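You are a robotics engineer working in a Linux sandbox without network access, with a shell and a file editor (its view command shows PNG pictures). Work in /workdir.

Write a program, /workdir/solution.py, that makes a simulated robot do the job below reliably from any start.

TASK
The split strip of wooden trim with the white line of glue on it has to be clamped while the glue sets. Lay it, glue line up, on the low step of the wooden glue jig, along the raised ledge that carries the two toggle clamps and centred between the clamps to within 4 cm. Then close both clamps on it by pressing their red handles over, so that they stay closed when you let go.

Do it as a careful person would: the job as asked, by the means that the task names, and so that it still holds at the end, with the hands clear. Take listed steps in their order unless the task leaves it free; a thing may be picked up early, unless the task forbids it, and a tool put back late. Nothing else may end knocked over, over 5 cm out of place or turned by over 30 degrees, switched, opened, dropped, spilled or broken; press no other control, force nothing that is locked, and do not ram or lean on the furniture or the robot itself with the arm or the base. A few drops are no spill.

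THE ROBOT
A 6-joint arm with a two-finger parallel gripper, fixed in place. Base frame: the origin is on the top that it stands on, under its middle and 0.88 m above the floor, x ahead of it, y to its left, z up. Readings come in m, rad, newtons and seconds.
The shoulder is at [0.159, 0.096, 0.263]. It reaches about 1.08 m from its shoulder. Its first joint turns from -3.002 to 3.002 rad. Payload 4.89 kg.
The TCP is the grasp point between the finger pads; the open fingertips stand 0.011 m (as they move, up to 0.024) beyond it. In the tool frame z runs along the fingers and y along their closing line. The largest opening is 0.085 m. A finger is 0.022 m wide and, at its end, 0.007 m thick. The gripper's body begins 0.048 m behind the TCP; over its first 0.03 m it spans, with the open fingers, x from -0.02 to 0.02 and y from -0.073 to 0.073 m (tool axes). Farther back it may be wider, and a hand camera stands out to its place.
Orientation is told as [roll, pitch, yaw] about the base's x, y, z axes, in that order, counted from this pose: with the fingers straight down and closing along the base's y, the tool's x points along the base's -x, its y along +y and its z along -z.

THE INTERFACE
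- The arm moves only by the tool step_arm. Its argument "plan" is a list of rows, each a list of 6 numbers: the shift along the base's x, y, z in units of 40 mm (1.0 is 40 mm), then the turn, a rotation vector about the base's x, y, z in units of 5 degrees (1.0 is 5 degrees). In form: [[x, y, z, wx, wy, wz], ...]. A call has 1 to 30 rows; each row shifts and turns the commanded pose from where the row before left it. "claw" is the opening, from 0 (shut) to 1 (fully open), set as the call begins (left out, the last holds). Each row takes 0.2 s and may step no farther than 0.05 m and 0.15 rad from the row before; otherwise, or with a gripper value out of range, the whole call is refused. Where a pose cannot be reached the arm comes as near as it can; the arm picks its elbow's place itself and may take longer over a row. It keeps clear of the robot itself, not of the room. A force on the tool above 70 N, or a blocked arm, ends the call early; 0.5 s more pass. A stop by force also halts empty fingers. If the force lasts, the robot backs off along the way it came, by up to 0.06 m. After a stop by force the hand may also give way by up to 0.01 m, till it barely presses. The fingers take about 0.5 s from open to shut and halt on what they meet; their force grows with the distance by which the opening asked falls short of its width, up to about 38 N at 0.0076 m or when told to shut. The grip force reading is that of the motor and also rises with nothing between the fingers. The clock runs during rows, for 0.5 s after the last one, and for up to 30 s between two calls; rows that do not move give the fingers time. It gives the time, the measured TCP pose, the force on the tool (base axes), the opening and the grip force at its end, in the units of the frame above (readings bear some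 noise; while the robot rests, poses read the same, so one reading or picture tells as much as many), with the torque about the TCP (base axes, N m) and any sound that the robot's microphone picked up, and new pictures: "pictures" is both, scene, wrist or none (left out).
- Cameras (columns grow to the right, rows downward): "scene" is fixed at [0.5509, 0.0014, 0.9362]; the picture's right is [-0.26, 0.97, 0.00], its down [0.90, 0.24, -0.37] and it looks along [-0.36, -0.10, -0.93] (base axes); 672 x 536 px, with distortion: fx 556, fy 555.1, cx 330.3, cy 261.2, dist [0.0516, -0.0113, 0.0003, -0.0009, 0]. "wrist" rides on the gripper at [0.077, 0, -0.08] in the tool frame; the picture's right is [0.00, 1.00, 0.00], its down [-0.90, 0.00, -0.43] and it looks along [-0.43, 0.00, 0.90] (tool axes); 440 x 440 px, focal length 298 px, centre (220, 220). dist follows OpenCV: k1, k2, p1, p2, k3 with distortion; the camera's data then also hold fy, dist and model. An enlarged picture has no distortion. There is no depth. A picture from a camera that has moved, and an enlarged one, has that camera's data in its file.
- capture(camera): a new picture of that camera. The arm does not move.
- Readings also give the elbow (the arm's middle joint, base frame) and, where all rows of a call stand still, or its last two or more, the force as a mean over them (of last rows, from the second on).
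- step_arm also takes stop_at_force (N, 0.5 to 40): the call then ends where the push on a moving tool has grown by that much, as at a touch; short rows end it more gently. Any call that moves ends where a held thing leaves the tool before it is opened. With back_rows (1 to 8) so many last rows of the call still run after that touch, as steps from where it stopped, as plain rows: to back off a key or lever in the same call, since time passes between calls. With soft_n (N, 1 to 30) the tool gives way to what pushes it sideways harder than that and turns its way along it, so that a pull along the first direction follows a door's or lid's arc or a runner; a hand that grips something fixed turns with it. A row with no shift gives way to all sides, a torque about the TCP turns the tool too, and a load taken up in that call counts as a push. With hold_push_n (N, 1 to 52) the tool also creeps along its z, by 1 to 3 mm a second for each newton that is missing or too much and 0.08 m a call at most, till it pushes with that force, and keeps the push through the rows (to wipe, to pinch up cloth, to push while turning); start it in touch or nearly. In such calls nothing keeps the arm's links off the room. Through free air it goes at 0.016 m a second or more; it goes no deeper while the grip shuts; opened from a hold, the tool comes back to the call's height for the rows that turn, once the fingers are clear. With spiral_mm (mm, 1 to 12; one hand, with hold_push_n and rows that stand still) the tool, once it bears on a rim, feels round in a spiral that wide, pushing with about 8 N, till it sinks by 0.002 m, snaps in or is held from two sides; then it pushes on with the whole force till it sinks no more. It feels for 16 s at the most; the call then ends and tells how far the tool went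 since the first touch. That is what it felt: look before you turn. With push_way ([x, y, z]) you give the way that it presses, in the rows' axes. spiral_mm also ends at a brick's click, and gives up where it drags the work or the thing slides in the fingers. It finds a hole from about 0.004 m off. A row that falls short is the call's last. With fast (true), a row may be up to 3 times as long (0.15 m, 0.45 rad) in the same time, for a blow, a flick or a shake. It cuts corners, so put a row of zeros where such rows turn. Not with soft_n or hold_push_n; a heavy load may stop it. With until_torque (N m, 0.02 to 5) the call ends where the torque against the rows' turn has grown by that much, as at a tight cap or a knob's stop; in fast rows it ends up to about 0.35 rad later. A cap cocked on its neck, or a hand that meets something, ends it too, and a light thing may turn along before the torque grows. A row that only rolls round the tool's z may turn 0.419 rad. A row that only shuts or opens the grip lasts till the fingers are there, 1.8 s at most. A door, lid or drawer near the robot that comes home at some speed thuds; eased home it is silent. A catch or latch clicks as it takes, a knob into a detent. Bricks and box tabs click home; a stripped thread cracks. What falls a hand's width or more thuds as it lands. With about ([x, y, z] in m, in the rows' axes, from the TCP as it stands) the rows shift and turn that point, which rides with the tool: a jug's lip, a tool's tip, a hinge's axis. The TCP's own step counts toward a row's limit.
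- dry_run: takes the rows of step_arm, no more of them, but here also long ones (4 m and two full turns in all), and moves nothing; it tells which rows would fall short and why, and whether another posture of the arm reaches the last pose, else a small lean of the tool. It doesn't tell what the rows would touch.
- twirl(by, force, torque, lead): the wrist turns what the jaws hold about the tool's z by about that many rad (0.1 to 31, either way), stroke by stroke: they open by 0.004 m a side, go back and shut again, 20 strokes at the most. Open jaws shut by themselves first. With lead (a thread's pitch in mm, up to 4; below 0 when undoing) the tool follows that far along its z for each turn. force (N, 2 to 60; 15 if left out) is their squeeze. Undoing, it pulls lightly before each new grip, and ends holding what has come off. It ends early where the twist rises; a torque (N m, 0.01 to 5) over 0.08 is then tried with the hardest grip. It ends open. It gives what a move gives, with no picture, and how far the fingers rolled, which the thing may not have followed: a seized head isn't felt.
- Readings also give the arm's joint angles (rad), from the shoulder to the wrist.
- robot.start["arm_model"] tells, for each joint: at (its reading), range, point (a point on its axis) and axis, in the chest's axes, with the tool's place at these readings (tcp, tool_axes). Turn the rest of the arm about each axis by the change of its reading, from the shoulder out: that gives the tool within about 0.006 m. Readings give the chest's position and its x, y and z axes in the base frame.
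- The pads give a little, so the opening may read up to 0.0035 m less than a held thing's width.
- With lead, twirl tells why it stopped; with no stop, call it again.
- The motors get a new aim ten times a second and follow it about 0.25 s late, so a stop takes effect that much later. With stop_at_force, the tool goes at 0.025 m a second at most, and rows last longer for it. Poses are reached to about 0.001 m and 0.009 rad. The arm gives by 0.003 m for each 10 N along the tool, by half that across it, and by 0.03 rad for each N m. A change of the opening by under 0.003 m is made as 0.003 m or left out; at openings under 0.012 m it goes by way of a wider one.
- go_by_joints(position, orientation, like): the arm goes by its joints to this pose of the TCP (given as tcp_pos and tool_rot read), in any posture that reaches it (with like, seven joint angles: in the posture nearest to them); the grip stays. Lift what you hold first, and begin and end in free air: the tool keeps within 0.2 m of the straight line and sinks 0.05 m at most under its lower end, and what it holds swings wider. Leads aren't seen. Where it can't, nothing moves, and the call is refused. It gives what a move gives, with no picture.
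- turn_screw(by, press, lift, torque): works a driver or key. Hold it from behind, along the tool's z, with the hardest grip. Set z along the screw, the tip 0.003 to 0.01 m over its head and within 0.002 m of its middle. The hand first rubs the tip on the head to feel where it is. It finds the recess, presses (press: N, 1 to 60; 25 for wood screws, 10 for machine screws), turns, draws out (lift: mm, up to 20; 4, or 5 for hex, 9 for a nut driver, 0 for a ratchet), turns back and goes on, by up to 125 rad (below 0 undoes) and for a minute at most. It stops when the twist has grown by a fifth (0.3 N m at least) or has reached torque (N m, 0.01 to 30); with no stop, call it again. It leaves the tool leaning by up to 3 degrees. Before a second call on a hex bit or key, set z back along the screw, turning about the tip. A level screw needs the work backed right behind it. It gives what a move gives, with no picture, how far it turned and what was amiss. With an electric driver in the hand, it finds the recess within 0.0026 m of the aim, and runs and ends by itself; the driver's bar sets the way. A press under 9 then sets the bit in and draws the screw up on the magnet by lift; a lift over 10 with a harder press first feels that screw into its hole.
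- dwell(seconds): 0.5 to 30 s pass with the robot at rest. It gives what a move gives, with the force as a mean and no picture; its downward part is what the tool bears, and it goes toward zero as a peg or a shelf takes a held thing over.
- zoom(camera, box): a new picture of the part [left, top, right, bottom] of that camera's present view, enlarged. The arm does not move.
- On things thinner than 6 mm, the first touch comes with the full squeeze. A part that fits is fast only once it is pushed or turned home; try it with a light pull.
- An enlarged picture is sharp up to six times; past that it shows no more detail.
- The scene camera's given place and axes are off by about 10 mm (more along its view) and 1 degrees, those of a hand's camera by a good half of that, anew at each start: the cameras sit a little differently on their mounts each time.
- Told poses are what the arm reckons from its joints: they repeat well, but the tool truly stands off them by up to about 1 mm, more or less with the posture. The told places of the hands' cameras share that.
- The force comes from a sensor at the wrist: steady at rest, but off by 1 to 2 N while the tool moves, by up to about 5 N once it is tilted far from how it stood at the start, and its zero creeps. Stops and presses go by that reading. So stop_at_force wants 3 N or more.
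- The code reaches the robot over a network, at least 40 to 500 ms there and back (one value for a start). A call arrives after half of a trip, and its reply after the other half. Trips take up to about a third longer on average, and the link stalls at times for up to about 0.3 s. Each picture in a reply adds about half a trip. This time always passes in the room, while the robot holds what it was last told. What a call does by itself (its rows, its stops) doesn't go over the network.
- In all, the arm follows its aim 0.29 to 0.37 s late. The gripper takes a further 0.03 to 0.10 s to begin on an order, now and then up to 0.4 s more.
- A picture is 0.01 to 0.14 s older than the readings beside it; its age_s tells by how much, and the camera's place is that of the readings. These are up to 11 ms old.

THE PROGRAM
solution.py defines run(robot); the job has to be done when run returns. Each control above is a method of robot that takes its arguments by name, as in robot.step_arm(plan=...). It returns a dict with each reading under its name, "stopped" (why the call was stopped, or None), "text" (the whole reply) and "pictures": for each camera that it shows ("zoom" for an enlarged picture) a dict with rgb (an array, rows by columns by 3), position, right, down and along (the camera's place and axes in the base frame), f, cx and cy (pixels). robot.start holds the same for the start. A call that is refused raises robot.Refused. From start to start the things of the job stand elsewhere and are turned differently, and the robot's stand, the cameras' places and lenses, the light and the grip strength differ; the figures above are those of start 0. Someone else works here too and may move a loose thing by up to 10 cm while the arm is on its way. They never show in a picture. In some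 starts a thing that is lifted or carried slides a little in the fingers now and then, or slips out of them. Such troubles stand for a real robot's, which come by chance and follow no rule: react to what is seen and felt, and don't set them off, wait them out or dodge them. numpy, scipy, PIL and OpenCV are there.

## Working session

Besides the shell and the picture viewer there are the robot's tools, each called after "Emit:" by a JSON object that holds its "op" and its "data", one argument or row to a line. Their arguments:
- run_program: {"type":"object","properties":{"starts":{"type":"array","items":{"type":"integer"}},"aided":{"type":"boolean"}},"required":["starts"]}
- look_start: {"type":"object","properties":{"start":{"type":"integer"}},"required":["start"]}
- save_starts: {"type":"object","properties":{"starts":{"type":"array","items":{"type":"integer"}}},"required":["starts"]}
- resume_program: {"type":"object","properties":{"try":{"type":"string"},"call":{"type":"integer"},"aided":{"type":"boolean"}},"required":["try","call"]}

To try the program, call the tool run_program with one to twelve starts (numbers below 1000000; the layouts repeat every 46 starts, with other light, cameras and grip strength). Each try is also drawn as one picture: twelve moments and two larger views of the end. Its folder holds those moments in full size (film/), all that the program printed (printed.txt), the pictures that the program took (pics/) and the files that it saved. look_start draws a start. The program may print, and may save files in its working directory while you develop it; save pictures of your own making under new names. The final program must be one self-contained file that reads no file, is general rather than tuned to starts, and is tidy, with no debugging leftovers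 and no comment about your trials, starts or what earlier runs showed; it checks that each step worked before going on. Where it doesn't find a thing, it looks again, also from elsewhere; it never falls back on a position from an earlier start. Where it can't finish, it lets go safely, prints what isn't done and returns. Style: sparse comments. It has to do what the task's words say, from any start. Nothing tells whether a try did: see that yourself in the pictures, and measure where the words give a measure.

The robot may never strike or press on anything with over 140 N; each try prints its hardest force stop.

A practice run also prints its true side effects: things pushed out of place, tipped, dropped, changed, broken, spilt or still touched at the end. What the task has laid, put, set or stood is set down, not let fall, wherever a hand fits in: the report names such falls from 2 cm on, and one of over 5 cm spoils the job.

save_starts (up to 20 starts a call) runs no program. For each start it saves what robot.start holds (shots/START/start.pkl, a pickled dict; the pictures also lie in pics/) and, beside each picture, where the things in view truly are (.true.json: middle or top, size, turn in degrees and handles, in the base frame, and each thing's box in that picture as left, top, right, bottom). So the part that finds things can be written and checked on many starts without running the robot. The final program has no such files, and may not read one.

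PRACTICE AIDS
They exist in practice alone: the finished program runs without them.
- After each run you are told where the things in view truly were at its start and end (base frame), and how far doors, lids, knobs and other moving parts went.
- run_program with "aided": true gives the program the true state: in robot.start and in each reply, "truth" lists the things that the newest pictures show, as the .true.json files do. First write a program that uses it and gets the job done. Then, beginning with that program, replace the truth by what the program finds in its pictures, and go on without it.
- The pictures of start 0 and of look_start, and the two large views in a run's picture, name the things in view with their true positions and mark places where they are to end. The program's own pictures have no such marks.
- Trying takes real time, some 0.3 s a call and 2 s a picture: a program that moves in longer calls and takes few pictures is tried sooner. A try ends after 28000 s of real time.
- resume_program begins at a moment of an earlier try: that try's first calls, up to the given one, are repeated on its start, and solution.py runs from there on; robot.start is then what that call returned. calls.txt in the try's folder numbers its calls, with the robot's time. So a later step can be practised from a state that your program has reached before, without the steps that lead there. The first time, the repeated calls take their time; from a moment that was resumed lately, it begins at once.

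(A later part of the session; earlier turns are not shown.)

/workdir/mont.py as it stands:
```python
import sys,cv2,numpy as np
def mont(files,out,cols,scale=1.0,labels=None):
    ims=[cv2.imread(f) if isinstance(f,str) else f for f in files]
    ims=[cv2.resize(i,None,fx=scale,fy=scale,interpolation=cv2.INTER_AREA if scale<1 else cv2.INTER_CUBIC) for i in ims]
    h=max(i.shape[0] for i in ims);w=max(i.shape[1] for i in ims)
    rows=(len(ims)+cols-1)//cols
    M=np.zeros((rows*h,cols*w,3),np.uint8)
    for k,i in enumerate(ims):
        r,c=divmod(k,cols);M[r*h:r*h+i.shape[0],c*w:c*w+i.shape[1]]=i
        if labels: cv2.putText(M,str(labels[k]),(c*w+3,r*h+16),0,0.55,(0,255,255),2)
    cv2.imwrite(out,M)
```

Emit:
{"op": "run_program", "data": {
  "starts": [1,2,4,6,8,11,14,18,22,24,33,45],
  "aided": true
}}

```text
start 1: the program ran to its end; ended at 20 s after 8 calls; force stops 0; side effects: none; picture: runs/009_start1/film.png
truly, at the start (base frame, m): split pine trim middle [0.248, 0.09, 0.011], turned 25.0 degrees; glue jig bed top [0.43, -0.065, 0.018], turned -180.0 degrees; left toggle clamp middle [0.52, -0.187, 0.143], turned to -80.0 degrees (shut -80.0, open 0.0); right toggle clamp middle [0.34, -0.187, 0.143], turned to -80.0 degrees (shut -80.0, open 0.0); right toggle clamp arm middle [0.34, -0.129, 0.107], turned to -69.4 degrees (shut -75.0, open 4.0); right toggle clamp rubber pad middle [0.34, -0.096, 0.128], slid to -0.0 (shut 0.0, open 0.007); left toggle clamp arm middle [0.52, -0.129, 0.107], turned to -69.4 degrees (shut -75.0, open 4.0); left toggle clamp rubber pad middle [0.52, -0.096, 0.128], slid to -0.0 (shut 0.0, open 0.007)
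truly, at the end (base frame, m): split pine trim middle [0.248, 0.09, 0.011], turned 25.0 degrees; glue jig bed top [0.43, -0.065, 0.018], turned -180.0 degrees; left toggle clamp middle [0.52, -0.187, 0.143], turned to -80.0 degrees (shut -80.0, open 0.0); right toggle clamp middle [0.34, -0.187, 0.143], turned to -80.0 degrees (shut -80.0, open 0.0); right toggle clamp rubber pad middle [0.34, -0.096, 0.128], slid to -0.0 (shut 0.0, open 0.007); right toggle clamp arm middle [0.34, -0.129, 0.107], turned to -69.4 degrees (shut -75.0, open 4.0); left toggle clamp rubber pad middle [0.52, -0.096, 0.128], slid to -0.0 (shut 0.0, open 0.007); left toggle clamp arm middle [0.52, -0.129, 0.107], turned to -69.4 degrees (shut -75.0, open 4.0); sanding block middle [0.645, 0.07, 0.015], turned 90.0 degrees
truly, parts that move: left toggle clamp turns from -80 (shut) to 0 (open) degrees: -80 at the start, -80 to -80 on the way, -80 at the end; right toggle clamp turns from -80 (shut) to 0 (open) degrees: -80 at the start, -80 to -80 on the way, -80 at the end; right toggle clamp arm turns from -75 (shut) to 4 (open) degrees: -69.4 at the start, -69.4 to -69.4 on the way, -69.4 at the end; right toggle clamp rubber pad slides from 0 (shut) to 7 (open) mm: -0 at the start, -0 to -0 on the way, -0 at the end; left toggle clamp arm turns from -75 (shut) to 4 (open) degrees: -69.4 at the start, -69.4 to -69.4 on the way, -69.4 at the end; left toggle clamp rubber pad slides from 0 (shut) to 7 (open) mm: -0 at the start, -0 to -0 on the way, -0 at the end; brass hinges drawer slides from 0 (shut) to 380 (open) mm: 0 at the start, 0 to 0 on the way, 0 at the end

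start 2: the program ran to its end; ended at 19 s after 8 calls; force stops 0; side effects: none; picture: runs/009_start2/film.png
truly, at the start (base frame, m): split pine trim middle [0.258, 0.035, 0.011], turned 34.0 degrees; glue jig bed top [0.43, -0.115, 0.018], turned -180.0 degrees; left toggle clamp middle [0.52, -0.237, 0.143], turned to -80.0 degrees (shut -80.0, open 0.0); right toggle clamp middle [0.34, -0.237, 0.143], turned to -80.0 degrees (shut -80.0, open 0.0); left toggle clamp rubber pad middle [0.52, -0.146, 0.128], slid to -0.0 (shut 0.0, open 0.007); left toggle clamp arm middle [0.52, -0.179, 0.107], turned to -69.4 degrees (shut -75.0, open 4.0); right toggle clamp rubber pad middle [0.34, -0.146, 0.128], slid to -0.0 (shut 0.0, open 0.007); right toggle clamp arm middle [0.34, -0.179, 0.107], turned to -69.4 degrees (shut -75.0, open 4.0); sanding block middle [0.643, 0.02, 0.015], turned 90.0 degrees
truly, at the end (base frame, m): split pine trim middle [0.225, -0.01, 0.011], turned 34.0 degrees; glue jig bed top [0.43, -0.115, 0.018], turned -180.0 degrees; left toggle clamp middle [0.52, -0.237, 0.143], turned to -80.0 degrees (shut -80.0, open 0.0); right toggle clamp middle [0.34, -0.237, 0.143], turned to -80.0 degrees (shut -80.0, open 0.0); right toggle clamp rubber pad middle [0.34, -0.146, 0.128], slid to -0.0 (shut 0.0, open 0.007); right toggle clamp arm middle [0.34, -0.179, 0.107], turned to -69.4 degrees (shut -75.0, open 4.0); brass hinges drawer middle [0.377, -0.072, -0.133], slid to 0.0 (shut 0.0, open 0.38); left toggle clamp rubber pad middle [0.52, -0.146, 0.128], slid to -0.0 (shut 0.0, open 0.007); left toggle clamp arm middle [0.52, -0.179, 0.107], turned to -69.4 degrees (shut -75.0, open 4.0); sanding block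 middle [0.643, 0.02, 0.015], turned 90.0 degrees; barrel bolts drawer middle [0.377, -0.072, -0.325], slid to 0.0 (shut 0.0, open 0.38)
truly, parts that move: left toggle clamp turns from -80 (shut) to 0 (open) degrees: -80 at the start, -80 to -80 on the way, -80 at the end; right toggle clamp turns from -80 (shut) to 0 (open) degrees: -80 at the start, -80 to -80 on the way, -80 at the end; left toggle clamp rubber pad slides from 0 (shut) to 7 (open) mm: -0 at the start, -0 to -0 on the way, -0 at the end; left toggle clamp arm turns from -75 (shut) to 4 (open) degrees: -69.4 at the start, -69.4 to -69.4 on the way, -69.4 at the end; right toggle clamp rubber pad slides from 0 (shut) to 7 (open) mm: -0 at the start, -0 to -0 on the way, -0 at the end; right toggle clamp arm turns from -75 (shut) to 4 (open) degrees: -69.4 at the start, -69.4 to -69.4 on the way, -69.4 at the end; brass hinges drawer slides from 0 (shut) to 380 (open) mm: 0 at the start, 0 to 0 on the way, 0 at the end; barrel bolts drawer slides from 0 (shut) to 380 (open) mm: 0 at the start, 0 to 0 on the way, 0 at the end

start 4: the program ran to its end; ended at 19 s after 8 calls; force stops 0; side effects: none; picture: runs/009_start4/film.png
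truly, at the start (base frame, m): split pine trim middle [0.322, 0.105, 0.011], turned 164.0 degrees; glue jig bed top [0.43, -0.065, 0.018], turned -180.0 degrees; left toggle clamp middle [0.52, -0.187, 0.143], turned to -80.0 degrees (shut -80.0, open 0.0); right toggle clamp middle [0.34, -0.187, 0.143], turned to -80.0 degrees (shut -80.0, open 0.0); right toggle clamp rubber pad middle [0.34, -0.096, 0.128], slid to -0.0 (shut 0.0, open 0.007); right toggle clamp arm middle [0.34, -0.129, 0.107], turned to -69.4 degrees (shut -75.0, open 4.0); left toggle clamp rubber pad middle [0.52, -0.096, 0.128], slid to -0.0 (shut 0.0, open 0.007); left toggle clamp arm middle [0.52, -0.129, 0.107], turned to -69.4 degrees (shut -75.0, open 4.0)
truly, at the end (base frame, m): split pine trim middle [0.322, 0.105, 0.011], turned 164.0 degrees; glue jig bed top [0.43, -0.065, 0.018], turned -180.0 degrees; left toggle clamp middle [0.52, -0.187, 0.143], turned to -80.0 degrees (shut -80.0, open 0.0); right toggle clamp middle [0.34, -0.187, 0.143], turned to -80.0 degrees (shut -80.0, open 0.0); right toggle clamp rubber pad middle [0.34, -0.096, 0.128], slid to -0.0 (shut 0.0, open 0.007); right toggle clamp arm middle [0.34, -0.129, 0.107], turned to -69.4 degrees (shut -75.0, open 4.0); brass hinges drawer middle [0.377, -0.022, -0.133], slid to 0.0 (shut 0.0, open 0.38); left toggle clamp rubber pad middle [0.52, -0.096, 0.128], slid to -0.0 (shut 0.0, open 0.007); sanding block middle [0.615, 0.098, 0.015], turned 90.0 degrees; left toggle clamp arm middle [0.52, -0.129, 0.107], turned to -69.4 degrees (shut -75.0, open 4.0); barrel bolts drawer middle [0.377, -0.022, -0.325], slid to 0.0 (shut 0.0, open 0.38)
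truly, parts that move: left toggle clamp turns from -80 (shut) to 0 (open) degrees: -80 at the start, -80 to -80 on the way, -80 at the end; right toggle clamp turns from -80 (shut) to 0 (open) degrees: -80 at the start, -80 to -80 on the way, -80 at the end; right toggle clamp rubber pad slides from 0 (shut) to 7 (open) mm: -0 at the start, -0 to -0 on the way, -0 at the end; right toggle clamp arm turns from -75 (shut) to 4 (open) degrees: -69.4 at the start, -69.4 to -69.4 on the way, -69.4 at the end; left toggle clamp rubber pad slides from 0 (shut) to 7 (open) mm: -0 at the start, -0 to -0 on the way, -0 at the end; left toggle clamp arm turns from -75 (shut) to 4 (open) degrees: -69.4 at the start, -69.4 to -69.4 on the way, -69.4 at the end; brass hinges drawer slides from 0 (shut) to 380 (open) mm: 0 at the start, 0 to 0 on the way, 0 at the end; barrel bolts drawer slides from 0 (shut) to 380 (open) mm: 0 at the start, 0 to 0 on the way, 0 at the end

start 6: the program ran to its end; ended at 18 s after 8 calls; force stops 0; side effects: none; picture: runs/009_start6/film.png
truly, at the start (base frame, m): split pine trim middle [0.422, 0.069, 0.011], turned 168.0 degrees; glue jig bed top [0.43, -0.065, 0.018], turned -180.0 degrees; left toggle clamp middle [0.52, -0.187, 0.143], turned to -80.0 degrees (shut -80.0, open 0.0); right toggle clamp middle [0.34, -0.187, 0.143], turned to -80.0 degrees (shut -80.0, open 0.0); left toggle clamp rubber pad middle [0.52, -0.096, 0.128], slid to -0.0 (shut 0.0, open 0.007); right toggle clamp rubber pad middle [0.34, -0.096, 0.128], slid to -0.0 (shut 0.0, open 0.007); left toggle clamp arm middle [0.52, -0.129, 0.107], turned to -69.4 degrees (shut -75.0, open 4.0); right toggle clamp arm middle [0.34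, -0.129, 0.107], turned to -69.4 degrees (shut -75.0, open 4.0)
truly, at the end (base frame, m): split pine trim middle [0.422, 0.069, 0.011], turned 168.0 degrees; glue jig bed top [0.43, -0.065, 0.018], turned -180.0 degrees
truly, parts that move: left toggle clamp turns from -80 (shut) to 0 (open) degrees: -80 at the start, -80 to -80 on the way, -80 at the end; right toggle clamp turns from -80 (shut) to 0 (open) degrees: -80 at the start, -80 to -80 on the way, -80 at the end; left toggle clamp rubber pad slides from 0 (shut) to 7 (open) mm: -0 at the start, -0 to -0 on the way, -0 at the end; right toggle clamp rubber pad slides from 0 (shut) to 7 (open) mm: -0 at the start, -0 to -0 on the way, -0 at the end; left toggle clamp arm turns from -75 (shut) to 4 (open) degrees: -69.4 at the start, -69.4 to -69.4 on the way, -69.4 at the end; right toggle clamp arm turns from -75 (shut) to 4 (open) degrees: -69.4 at the start, -69.4 to -69.4 on the way, -69.4 at the end; brass hinges drawer slides from 0 (shut) to 380 (open) mm: 0 at the start, 0 to 0 on the way, 0 at the end; barrel bolts drawer slides from 0 (shut) to 380 (open) mm: 0 at the start, 0 to 0 on the way, 0 at the end

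start 8: the program ran to its end; ended at 21 s after 8 calls; force stops 0; side effects: none; picture: runs/009_start8/film.png
truly, at the start (base frame, m): split pine trim middle [0.243, 0.218, 0.011], turned -126.0 degrees; glue jig bed top [0.35, 0.187, 0.018], turned -135.0 degrees; left toggle clamp middle [0.5, 0.165, 0.143], turned to -80.0 degrees (shut -80.0, open 0.0); right toggle clamp middle [0.373, 0.037, 0.143], turned to -80.0 degrees (shut -80.0, open 0.0); left toggle clamp arm middle [0.459, 0.206, 0.107], turned to -69.4 degrees (shut -75.0, open 4.0); right toggle clamp arm middle [0.332, 0.078, 0.107], turned to -69.4 degrees (shut -75.0, open 4.0); left toggle clamp rubber pad middle [0.436, 0.229, 0.128], slid to -0.0 (shut 0.0, open 0.007); right toggle clamp rubber pad middle [0.309, 0.101, 0.128], slid to -0.0 (shut 0.0, open 0.007)
truly, at the end (base frame, m): split pine trim middle [0.243, 0.218, 0.011], turned -126.0 degrees; glue jig bed top [0.35, 0.187, 0.018], turned -135.0 degrees; left toggle clamp middle [0.5, 0.165, 0.143], turned to -80.0 degrees (shut -80.0, open 0.0); right toggle clamp middle [0.373, 0.037, 0.143], turned to -80.0 degrees (shut -80.0, open 0.0); right toggle clamp rubber pad middle [0.309, 0.101, 0.128], slid to -0.0 (shut 0.0, open 0.007); right toggle clamp arm middle [0.332, 0.078, 0.107], turned to -69.4 degrees (shut -75.0, open 4.0); left toggle clamp rubber pad middle [0.436, 0.229, 0.128], slid to -0.0 (shut 0.0, open 0.007); left toggle clamp arm middle [0.459, 0.206, 0.107], turned to -69.4 degrees (shut -75.0, open 4.0); sanding block middle [0.404, 0.432, 0.015], turned 135.0 degrees
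truly, parts that move: left toggle clamp turns from -80 (shut) to 0 (open) degrees: -80 at the start, -80 to -80 on the way, -80 at the end; right toggle clamp turns from -80 (shut) to 0 (open) degrees: -80 at the start, -80 to -80 on the way, -80 at the end; left toggle clamp arm turns from -75 (shut) to 4 (open) degrees: -69.4 at the start, -69.4 to -69.4 on the way, -69.4 at the end; right toggle clamp arm turns from -75 (shut) to 4 (open) degrees: -69.4 at the start, -69.4 to -69.4 on the way, -69.4 at the end; left toggle clamp rubber pad slides from 0 (shut) to 7 (open) mm: -0 at the start, -0 to -0 on the way, -0 at the end; right toggle clamp rubber pad slides from 0 (shut) to 7 (open) mm: -0 at the start, -0 to -0 on the way, -0 at the end

start 11: the program ran to its end; ended at 19 s after 8 calls; force stops 0; side effects: none; picture: runs/009_start11/film.png
truly, at the start (base frame, m): split pine trim middle [0.237, 0.095, 0.011], turned 176.0 degrees; glue jig bed top [0.43, -0.065, 0.018], turned -180.0 degrees; left toggle clamp middle [0.52, -0.187, 0.143], turned to -80.0 degrees (shut -80.0, open 0.0); right toggle clamp middle [0.34, -0.187, 0.143], turned to -80.0 degrees (shut -80.0, open 0.0); right toggle clamp arm middle [0.34, -0.129, 0.107], turned to -69.4 degrees (shut -75.0, open 4.0); right toggle clamp rubber pad middle [0.34, -0.097, 0.128], slid to -0.0 (shut 0.0, open 0.007); left toggle clamp arm middle [0.52, -0.129, 0.107], turned to -69.4 degrees (shut -75.0, open 4.0); left toggle clamp rubber pad middle [0.52, -0.097, 0.128], slid to -0.0 (shut 0.0, open 0.007)
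truly, at the end (base frame, m): split pine trim middle [0.237, 0.095, 0.011], turned 176.0 degrees; glue jig bed top [0.43, -0.065, 0.018], turned -180.0 degrees; left toggle clamp middle [0.52, -0.187, 0.143], turned to -80.0 degrees (shut -80.0, open 0.0); right toggle clamp middle [0.34, -0.187, 0.143], turned to -80.0 degrees (shut -80.0, open 0.0); right toggle clamp rubber pad middle [0.34, -0.097, 0.128], slid to -0.0 (shut 0.0, open 0.007); right toggle clamp arm middle [0.34, -0.129, 0.107], turned to -69.4 degrees (shut -75.0, open 4.0); left toggle clamp rubber pad middle [0.52, -0.097, 0.128], slid to -0.0 (shut 0.0, open 0.007); left toggle clamp arm middle [0.52, -0.129, 0.107], turned to -69.4 degrees (shut -75.0, open 4.0); sanding block middle [0.615, 0.096, 0.015], turned 90.0 degrees
truly, parts that move: left toggle clamp turns from -80 (shut) to 0 (open) degrees: -80 at the start, -80 to -80 on the way, -80 at the end; right toggle clamp turns from -80 (shut) to 0 (open) degrees: -80 at the start, -80 to -80 on the way, -80 at the end; right toggle clamp arm turns from -75 (shut) to 4 (open) degrees: -69.4 at the start, -69.4 to -69.4 on the way, -69.4 at the end; right toggle clamp rubber pad slides from 0 (shut) to 7 (open) mm: -0 at the start, -0 to -0 on the way, -0 at the end; left toggle clamp arm turns from -75 (shut) to 4 (open) degrees: -69.4 at the start, -69.4 to -69.4 on the way, -69.4 at the end; left toggle clamp rubber pad slides from 0 (shut) to 7 (open) mm: -0 at the start, -0 to -0 on the way, -0 at the end; brass hinges drawer slides from 0 (shut) to 380 (open) mm: 0 at the start, 0 to 0 on the way, 0 at the end

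start 14: the program ran to its end; ended at 18 s after 8 calls; force stops 0; side effects: none; picture: runs/009_start14/film.png
truly, at the start (base frame, m): split pine trim middle [0.36, 0.075, 0.011], turned 180.0 degrees; glue jig bed top [0.38, -0.115, 0.018], turned -180.0 degrees; left toggle clamp middle [0.47, -0.237, 0.143], turned to -80.0 degrees (shut -80.0, open 0.0); right toggle clamp middle [0.29, -0.237, 0.143], turned to -80.0 degrees (shut -80.0, open 0.0); left toggle clamp rubber pad middle [0.47, -0.147, 0.128], slid to -0.0 (shut 0.0, open 0.007); left toggle clamp arm middle [0.47, -0.179, 0.107], turned to -69.4 degrees (shut -75.0, open 4.0); right toggle clamp rubber pad middle [0.29, -0.147, 0.128], slid to -0.0 (shut 0.0, open 0.007); right toggle clamp arm middle [0.29, -0.179, 0.107], turned to -69.4 degrees (shut -75.0, open 4.0)
truly, at the end (base frame, m): split pine trim middle [0.311, 0.067, 0.011], turned 179.0 degrees; glue jig bed top [0.38, -0.115, 0.018], turned -180.0 degrees; left toggle clamp middle [0.47, -0.237, 0.143], turned to -80.0 degrees (shut -80.0, open 0.0); right toggle clamp middle [0.29, -0.237, 0.143], turned to -80.0 degrees (shut -80.0, open 0.0); sanding block middle [0.565, 0.04, 0.015], turned 90.0 degrees; right toggle clamp rubber pad middle [0.29, -0.147, 0.128], slid to -0.0 (shut 0.0, open 0.007); left toggle clamp rubber pad middle [0.47, -0.147, 0.128], slid to -0.0 (shut 0.0, open 0.007); brass hinges drawer middle [0.327, -0.072, -0.133], slid to 0.0 (shut 0.0, open 0.38); right toggle clamp arm middle [0.29, -0.179, 0.107], turned to -69.4 degrees (shut -75.0, open 4.0); left toggle clamp arm middle [0.47, -0.179, 0.107], turned to -69.4 degrees (shut -75.0, open 4.0)
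truly, parts that move: left toggle clamp turns from -80 (shut) to 0 (open) degrees: -80 at the start, -80 to -80 on the way, -80 at the end; right toggle clamp turns from -80 (shut) to 0 (open) degrees: -80 at the start, -80 to -80 on the way, -80 at the end; left toggle clamp rubber pad slides from 0 (shut) to 7 (open) mm: -0 at the start, -0 to -0 on the way, -0 at the end; left toggle clamp arm turns from -75 (shut) to 4 (open) degrees: -69.4 at the start, -69.4 to -69.4 on the way, -69.4 at the end; right toggle clamp rubber pad slides from 0 (shut) to 7 (open) mm: -0 at the start, -0 to -0 on the way, -0 at the end; right toggle clamp arm turns from -75 (shut) to 4 (open) degrees: -69.4 at the start, -69.4 to -69.4 on the way, -69.4 at the end; brass hinges drawer slides from 0 (shut) to 380 (open) mm: 0 at the start, 0 to 0 on the way, 0 at the end; barrel bolts drawer slides from 0 (shut) to 380 (open) mm: 0 at the start, 0 to 0 on the way, 0 at the end

start 18: the program ran to its end; ended at 19 s after 8 calls; force stops 0; side effects: none; picture: runs/009_start18/film.png
truly, at the start (base frame, m): split pine trim middle [0.414, -0.017, 0.011], turned 6.0 degrees; glue jig bed top [0.43, -0.115, 0.018], turned -180.0 degrees; left toggle clamp middle [0.52, -0.237, 0.143], turned to -80.0 degrees (shut -80.0, open 0.0); right toggle clamp middle [0.34, -0.237, 0.143], turned to -80.0 degrees (shut -80.0, open 0.0); right toggle clamp rubber pad middle [0.34, -0.146, 0.128], slid to -0.0 (shut 0.0, open 0.007); right toggle clamp arm middle [0.34, -0.179, 0.107], turned to -69.4 degrees (shut -75.0, open 4.0); left toggle clamp rubber pad middle [0.52, -0.146, 0.128], slid to -0.0 (shut 0.0, open 0.007); left toggle clamp arm middle [0.52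, -0.179, 0.107], turned to -69.4 degrees (shut -75.0, open 4.0)
truly, at the end (base frame, m): split pine trim middle [0.414, -0.017, 0.011], turned 6.0 degrees; glue jig bed top [0.43, -0.115, 0.018], turned -180.0 degrees; left toggle clamp middle [0.52, -0.237, 0.143], turned to -80.0 degrees (shut -80.0, open 0.0); right toggle clamp middle [0.34, -0.237, 0.143], turned to -80.0 degrees (shut -80.0, open 0.0); left toggle clamp rubber pad middle [0.52, -0.146, 0.128], slid to -0.0 (shut 0.0, open 0.007); right toggle clamp arm middle [0.34, -0.179, 0.107], turned to -69.4 degrees (shut -75.0, open 4.0); left toggle clamp arm middle [0.52, -0.179, 0.107], turned to -69.4 degrees (shut -75.0, open 4.0)
truly, parts that move: left toggle clamp turns from -80 (shut) to 0 (open) degrees: -80 at the start, -80 to -80 on the way, -80 at the end; right toggle clamp turns from -80 (shut) to 0 (open) degrees: -80 at the start, -80 to -80 on the way, -80 at the end; right toggle clamp rubber pad slides from 0 (shut) to 7 (open) mm: -0 at the start, -0 to -0 on the way, -0 at the end; right toggle clamp arm turns from -75 (shut) to 4 (open) degrees: -69.4 at the start, -69.4 to -69.4 on the way, -69.4 at the end; left toggle clamp rubber pad slides from 0 (shut) to 7 (open) mm: -0 at the start, -0 to -0 on the way, -0 at the end; left toggle clamp arm turns from -75 (shut) to 4 (open) degrees: -69.4 at the start, -69.4 to -69.4 on the way, -69.4 at the end; brass hinges drawer slides from 0 (shut) to 380 (open) mm: 0 at the start, 0 to 0 on the way, 0 at the end

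start 22: the program ran to its end; ended at 22 s after 8 calls; force stops 0; side effects: none; picture: runs/009_start22/film.png
truly, at the start (base frame, m): split pine trim middle [0.422, 0.08, 0.011], turned 5.0 degrees; glue jig bed top [0.43, -0.065, 0.018], turned -180.0 degrees; left toggle clamp middle [0.52, -0.187, 0.143], turned to -80.0 degrees (shut -80.0, open 0.0); right toggle clamp middle [0.34, -0.187, 0.143], turned to -80.0 degrees (shut -80.0, open 0.0); left toggle clamp rubber pad middle [0.52, -0.097, 0.128], slid to -0.0 (shut 0.0, open 0.007); left toggle clamp arm middle [0.52, -0.129, 0.107], turned to -69.4 degrees (shut -75.0, open 4.0); right toggle clamp rubber pad middle [0.34, -0.097, 0.128], slid to -0.0 (shut 0.0, open 0.007); right toggle clamp arm middle [0.34, -0.129, 0.107], turned to -69.4 degrees (shut -75.0, open 4.0); sanding block middle [0.63, 0.07, 0.015], turned 90.0 degrees
truly, at the end (base frame, m): split pine trim middle [0.422, 0.08, 0.011], turned 5.0 degrees; left toggle clamp middle [0.52, -0.187, 0.143], turned to -80.0 degrees (shut -80.0, open 0.0); right toggle clamp middle [0.34, -0.187, 0.143], turned to -80.0 degrees (shut -80.0, open 0.0); sanding block middle [0.63, 0.07, 0.015], turned 90.0 degrees; left toggle clamp rubber pad middle [0.52, -0.097, 0.128], slid to -0.0 (shut 0.0, open 0.007); left toggle clamp arm middle [0.52, -0.129, 0.107], turned to -69.4 degrees (shut -75.0, open 4.0); brass hinges drawer middle [0.377, -0.022, -0.133], slid to 0.0 (shut 0.0, open 0.38); barrel bolts drawer middle [0.377, -0.022, -0.325], slid to 0.0 (shut 0.0, open 0.38)
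truly, parts that move: left toggle clamp turns from -80 (shut) to 0 (open) degrees: -80 at the start, -80 to -80 on the way, -80 at the end; right toggle clamp turns from -80 (shut) to 0 (open) degrees: -80 at the start, -80 to -80 on the way, -80 at the end; left toggle clamp rubber pad slides from 0 (shut) to 7 (open) mm: -0 at the start, -0 to -0 on the way, -0 at the end; left toggle clamp arm turns from -75 (shut) to 4 (open) degrees: -69.4 at the start, -69.4 to -69.4 on the way, -69.4 at the end; right toggle clamp rubber pad slides from 0 (shut) to 7 (open) mm: -0 at the start, -0 to -0 on the way, -0 at the end; right toggle clamp arm turns from -75 (shut) to 4 (open) degrees: -69.4 at the start, -69.4 to -69.4 on the way, -69.4 at the end; brass hinges drawer slides from 0 (shut) to 380 (open) mm: 0 at the start, 0 to 0 on the way, 0 at the end; barrel bolts drawer slides from 0 (shut) to 380 (open) mm: 0 at the start, 0 to 0 on the way, 0 at the end

start 24: the program ran to its end; ended at 19 s after 8 calls; force stops 0; side effects: none; picture: runs/009_start24/film.png
truly, at the start (base frame, m): split pine trim middle [0.303, 0.133, 0.011], turned 180.0 degrees; glue jig bed top [0.43, -0.065, 0.018], turned -180.0 degrees; left toggle clamp middle [0.52, -0.187, 0.143], turned to -80.0 degrees (shut -80.0, open 0.0); right toggle clamp middle [0.34, -0.187, 0.143], turned to -80.0 degrees (shut -80.0, open 0.0); left toggle clamp rubber pad middle [0.52, -0.097, 0.128], slid to -0.0 (shut 0.0, open 0.007); left toggle clamp arm middle [0.52, -0.129, 0.107], turned to -69.4 degrees (shut -75.0, open 4.0); right toggle clamp rubber pad middle [0.34, -0.097, 0.128], slid to -0.0 (shut 0.0, open 0.007); sanding block middle [0.615, 0.046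, 0.015], turned 90.0 degrees; right toggle clamp arm middle [0.34, -0.129, 0.107], turned to -69.4 degrees (shut -75.0, open 4.0)
truly, at the end (base frame, m): split pine trim middle [0.303, 0.133, 0.011], turned 180.0 degrees; glue jig bed top [0.43, -0.065, 0.018], turned -180.0 degrees; left toggle clamp middle [0.52, -0.187, 0.143], turned to -80.0 degrees (shut -80.0, open 0.0); right toggle clamp middle [0.34, -0.187, 0.143], turned to -80.0 degrees (shut -80.0, open 0.0); right toggle clamp arm middle [0.34, -0.129, 0.107], turned to -69.4 degrees (shut -75.0, open 4.0); brass hinges drawer middle [0.377, -0.022, -0.133], slid to 0.0 (shut 0.0, open 0.38); left toggle clamp rubber pad middle [0.52, -0.097, 0.128], slid to -0.0 (shut 0.0, open 0.007); sanding block middle [0.615, 0.046, 0.015], turned 90.0 degrees; left toggle clamp arm middle [0.52, -0.129, 0.107], turned to -69.4 degrees (shut -75.0, open 4.0)
truly, parts that move: left toggle clamp turns from -80 (shut) to 0 (open) degrees: -80 at the start, -80 to -80 on the way, -80 at the end; right toggle clamp turns from -80 (shut) to 0 (open) degrees: -80 at the start, -80 to -80 on the way, -80 at the end; left toggle clamp rubber pad slides from 0 (shut) to 7 (open) mm: -0 at the start, -0 to -0 on the way, -0 at the end; left toggle clamp arm turns from -75 (shut) to 4 (open) degrees: -69.4 at the start, -69.4 to -69.4 on the way, -69.4 at the end; right toggle clamp rubber pad slides from 0 (shut) to 7 (open) mm: -0 at the start, -0 to -0 on the way, -0 at the end; right toggle clamp arm turns from -75 (shut) to 4 (open) degrees: -69.4 at the start, -69.4 to -69.4 on the way, -69.4 at the end; brass hinges drawer slides from 0 (shut) to 380 (open) mm: 0 at the start, 0 to 0 on the way, 0 at the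 end; barrel bolts drawer slides from 0 (shut) to 380 (open) mm: 0 at the start, 0 to 0 on the way, 0 at the end

start 33: the program ran to its end; ended at 21 s after 8 calls; force stops 0; side effects: none; picture: runs/009_start33/film.png
truly, at the start (base frame, m): split pine trim middle [0.218, 0.241, 0.011], turned -119.0 degrees; glue jig bed top [0.35, 0.187, 0.018], turned -135.0 degrees; left toggle clamp middle [0.5, 0.165, 0.143], turned to -80.0 degrees (shut -80.0, open 0.0); right toggle clamp middle [0.373, 0.037, 0.143], turned to -80.0 degrees (shut -80.0, open 0.0); left toggle clamp rubber pad middle [0.436, 0.229, 0.128], slid to -0.0 (shut 0.0, open 0.007); left toggle clamp arm middle [0.459, 0.206, 0.107], turned to -69.4 degrees (shut -75.0, open 4.0); right toggle clamp rubber pad middle [0.309, 0.101, 0.128], slid to -0.0 (shut 0.0, open 0.007); sanding block middle [0.403, 0.396, 0.015], turned 135.0 degrees; right toggle clamp arm middle [0.332, 0.078, 0.107], turned to -69.4 degrees (shut -75.0, open 4.0)
truly, at the end (base frame, m): split pine trim middle [0.218, 0.241, 0.011], turned -119.0 degrees; glue jig bed top [0.35, 0.187, 0.018], turned -135.0 degrees; left toggle clamp middle [0.5, 0.165, 0.143], turned to -80.0 degrees (shut -80.0, open 0.0); right toggle clamp middle [0.373, 0.037, 0.143], turned to -80.0 degrees (shut -80.0, open 0.0); left toggle clamp rubber pad middle [0.436, 0.229, 0.128], slid to -0.0 (shut 0.0, open 0.007); brass hinges drawer middle [0.282, 0.181, -0.133], slid to 0.0 (shut 0.0, open 0.38); sanding block middle [0.403, 0.396, 0.015], turned 135.0 degrees; left toggle clamp arm middle [0.459, 0.206, 0.107], turned to -69.4 degrees (shut -75.0, open 4.0); barrel bolts drawer middle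 [0.282, 0.181, -0.325], slid to 0.0 (shut 0.0, open 0.38)
truly, parts that move: left toggle clamp turns from -80 (shut) to 0 (open) degrees: -80 at the start, -80 to -80 on the way, -80 at the end; right toggle clamp turns from -80 (shut) to 0 (open) degrees: -80 at the start, -80 to -80 on the way, -80 at the end; left toggle clamp rubber pad slides from 0 (shut) to 7 (open) mm: -0 at the start, -0 to -0 on the way, -0 at the end; left toggle clamp arm turns from -75 (shut) to 4 (open) degrees: -69.4 at the start, -69.4 to -69.4 on the way, -69.4 at the end; right toggle clamp rubber pad slides from 0 (shut) to 7 (open) mm: -0 at the start, -0 to -0 on the way, -0 at the end; right toggle clamp arm turns from -75 (shut) to 4 (open) degrees: -69.4 at the start, -69.4 to -69.4 on the way, -69.4 at the end; brass hinges drawer slides from 0 (shut) to 380 (open) mm: 0 at the start, 0 to 0 on the way, 0 at the end; barrel bolts drawer slides from 0 (shut) to 380 (open) mm: 0 at the start, 0 to 0 on the way, 0 at the end

start 45: the program ran to its end; ended at 17 s after 8 calls; force stops 0; side effects: none; picture: runs/009_start45/film.png
truly, at the start (base frame, m): split pine trim middle [0.408, 0.031, 0.011], turned -179.0 degrees; glue jig bed top [0.38, -0.065, 0.018], turned -180.0 degrees; left toggle clamp middle [0.47, -0.187, 0.143], turned to -80.0 degrees (shut -80.0, open 0.0); right toggle clamp middle [0.29, -0.187, 0.143], turned to -80.0 degrees (shut -80.0, open 0.0); left toggle clamp rubber pad middle [0.47, -0.097, 0.128], slid to -0.0 (shut 0.0, open 0.007); left toggle clamp arm middle [0.47, -0.129, 0.107], turned to -69.4 degrees (shut -75.0, open 4.0); sanding block middle [0.595, 0.07, 0.015], turned 90.0 degrees; right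 toggle clamp rubber pad middle [0.29, -0.097, 0.128], slid to -0.0 (shut 0.0, open 0.007)
truly, at the end (base frame, m): split pine trim middle [0.408, 0.031, 0.011], turned -179.0 degrees; glue jig bed top [0.38, -0.065, 0.018], turned -180.0 degrees; left toggle clamp middle [0.47, -0.187, 0.143], turned to -80.0 degrees (shut -80.0, open 0.0); right toggle clamp middle [0.29, -0.187, 0.143], turned to -80.0 degrees (shut -80.0, open 0.0); left toggle clamp rubber pad middle [0.47, -0.097, 0.128], slid to -0.0 (shut 0.0, open 0.007); left toggle clamp arm middle [0.47, -0.129, 0.107], turned to -69.4 degrees (shut -75.0, open 4.0); sanding block middle [0.595, 0.07, 0.015], turned 90.0 degrees; right toggle clamp rubber pad middle [0.29, -0.097, 0.128], slid to -0.0 (shut 0.0, open 0.007); right toggle clamp arm middle [0.29, -0.129, 0.107], turned to -69.4 degrees (shut -75.0, open 4.0)
truly, parts that move: left toggle clamp turns from -80 (shut) to 0 (open) degrees: -80 at the start, -80 to -80 on the way, -80 at the end; right toggle clamp turns from -80 (shut) to 0 (open) degrees: -80 at the start, -80 to -80 on the way, -80 at the end; left toggle clamp rubber pad slides from 0 (shut) to 7 (open) mm: -0 at the start, -0 to -0 on the way, -0 at the end; left toggle clamp arm turns from -75 (shut) to 4 (open) degrees: -69.4 at the start, -69.4 to -69.4 on the way, -69.4 at the end; right toggle clamp rubber pad slides from 0 (shut) to 7 (open) mm: -0 at the start, -0 to -0 on the way, -0 at the end; right toggle clamp arm turns from -75 (shut) to 4 (open) degrees: -69.4 at the start, -69.4 to -69.4 on the way, -69.4 at the end
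```

```bash
cd /workdir; grep -c short runs/009_*/printed.txt | tr '\n' ' '; python3 -c "
from mont import *
import pickle
L=[];lab=[]
for s in (2,22,33):
    o=pickle.load(open(f'runs/009_start{s}/out.pkl','rb'))
    for r in o:
        L.append(r['pictures']['wrist']['rgb'][:,:,::-1].copy());lab.append(s)
mont(L,'/tmp/a.png',6,0.74,lab)"
```

```text
runs/009_start1/printed.txt:0 runs/009_start11/printed.txt:0 runs/009_start14/printed.txt:0 runs/009_start18/printed.txt:0 runs/009_start2/printed.txt:0 runs/009_start22/printed.txt:0 runs/009_start24/printed.txt:0 runs/009_start33/printed.txt:0 runs/009_start4/printed.txt:0 runs/009_start45/printed.txt:0 runs/009_start6/printed.txt:0 runs/009_start8/printed.txt:0 
```

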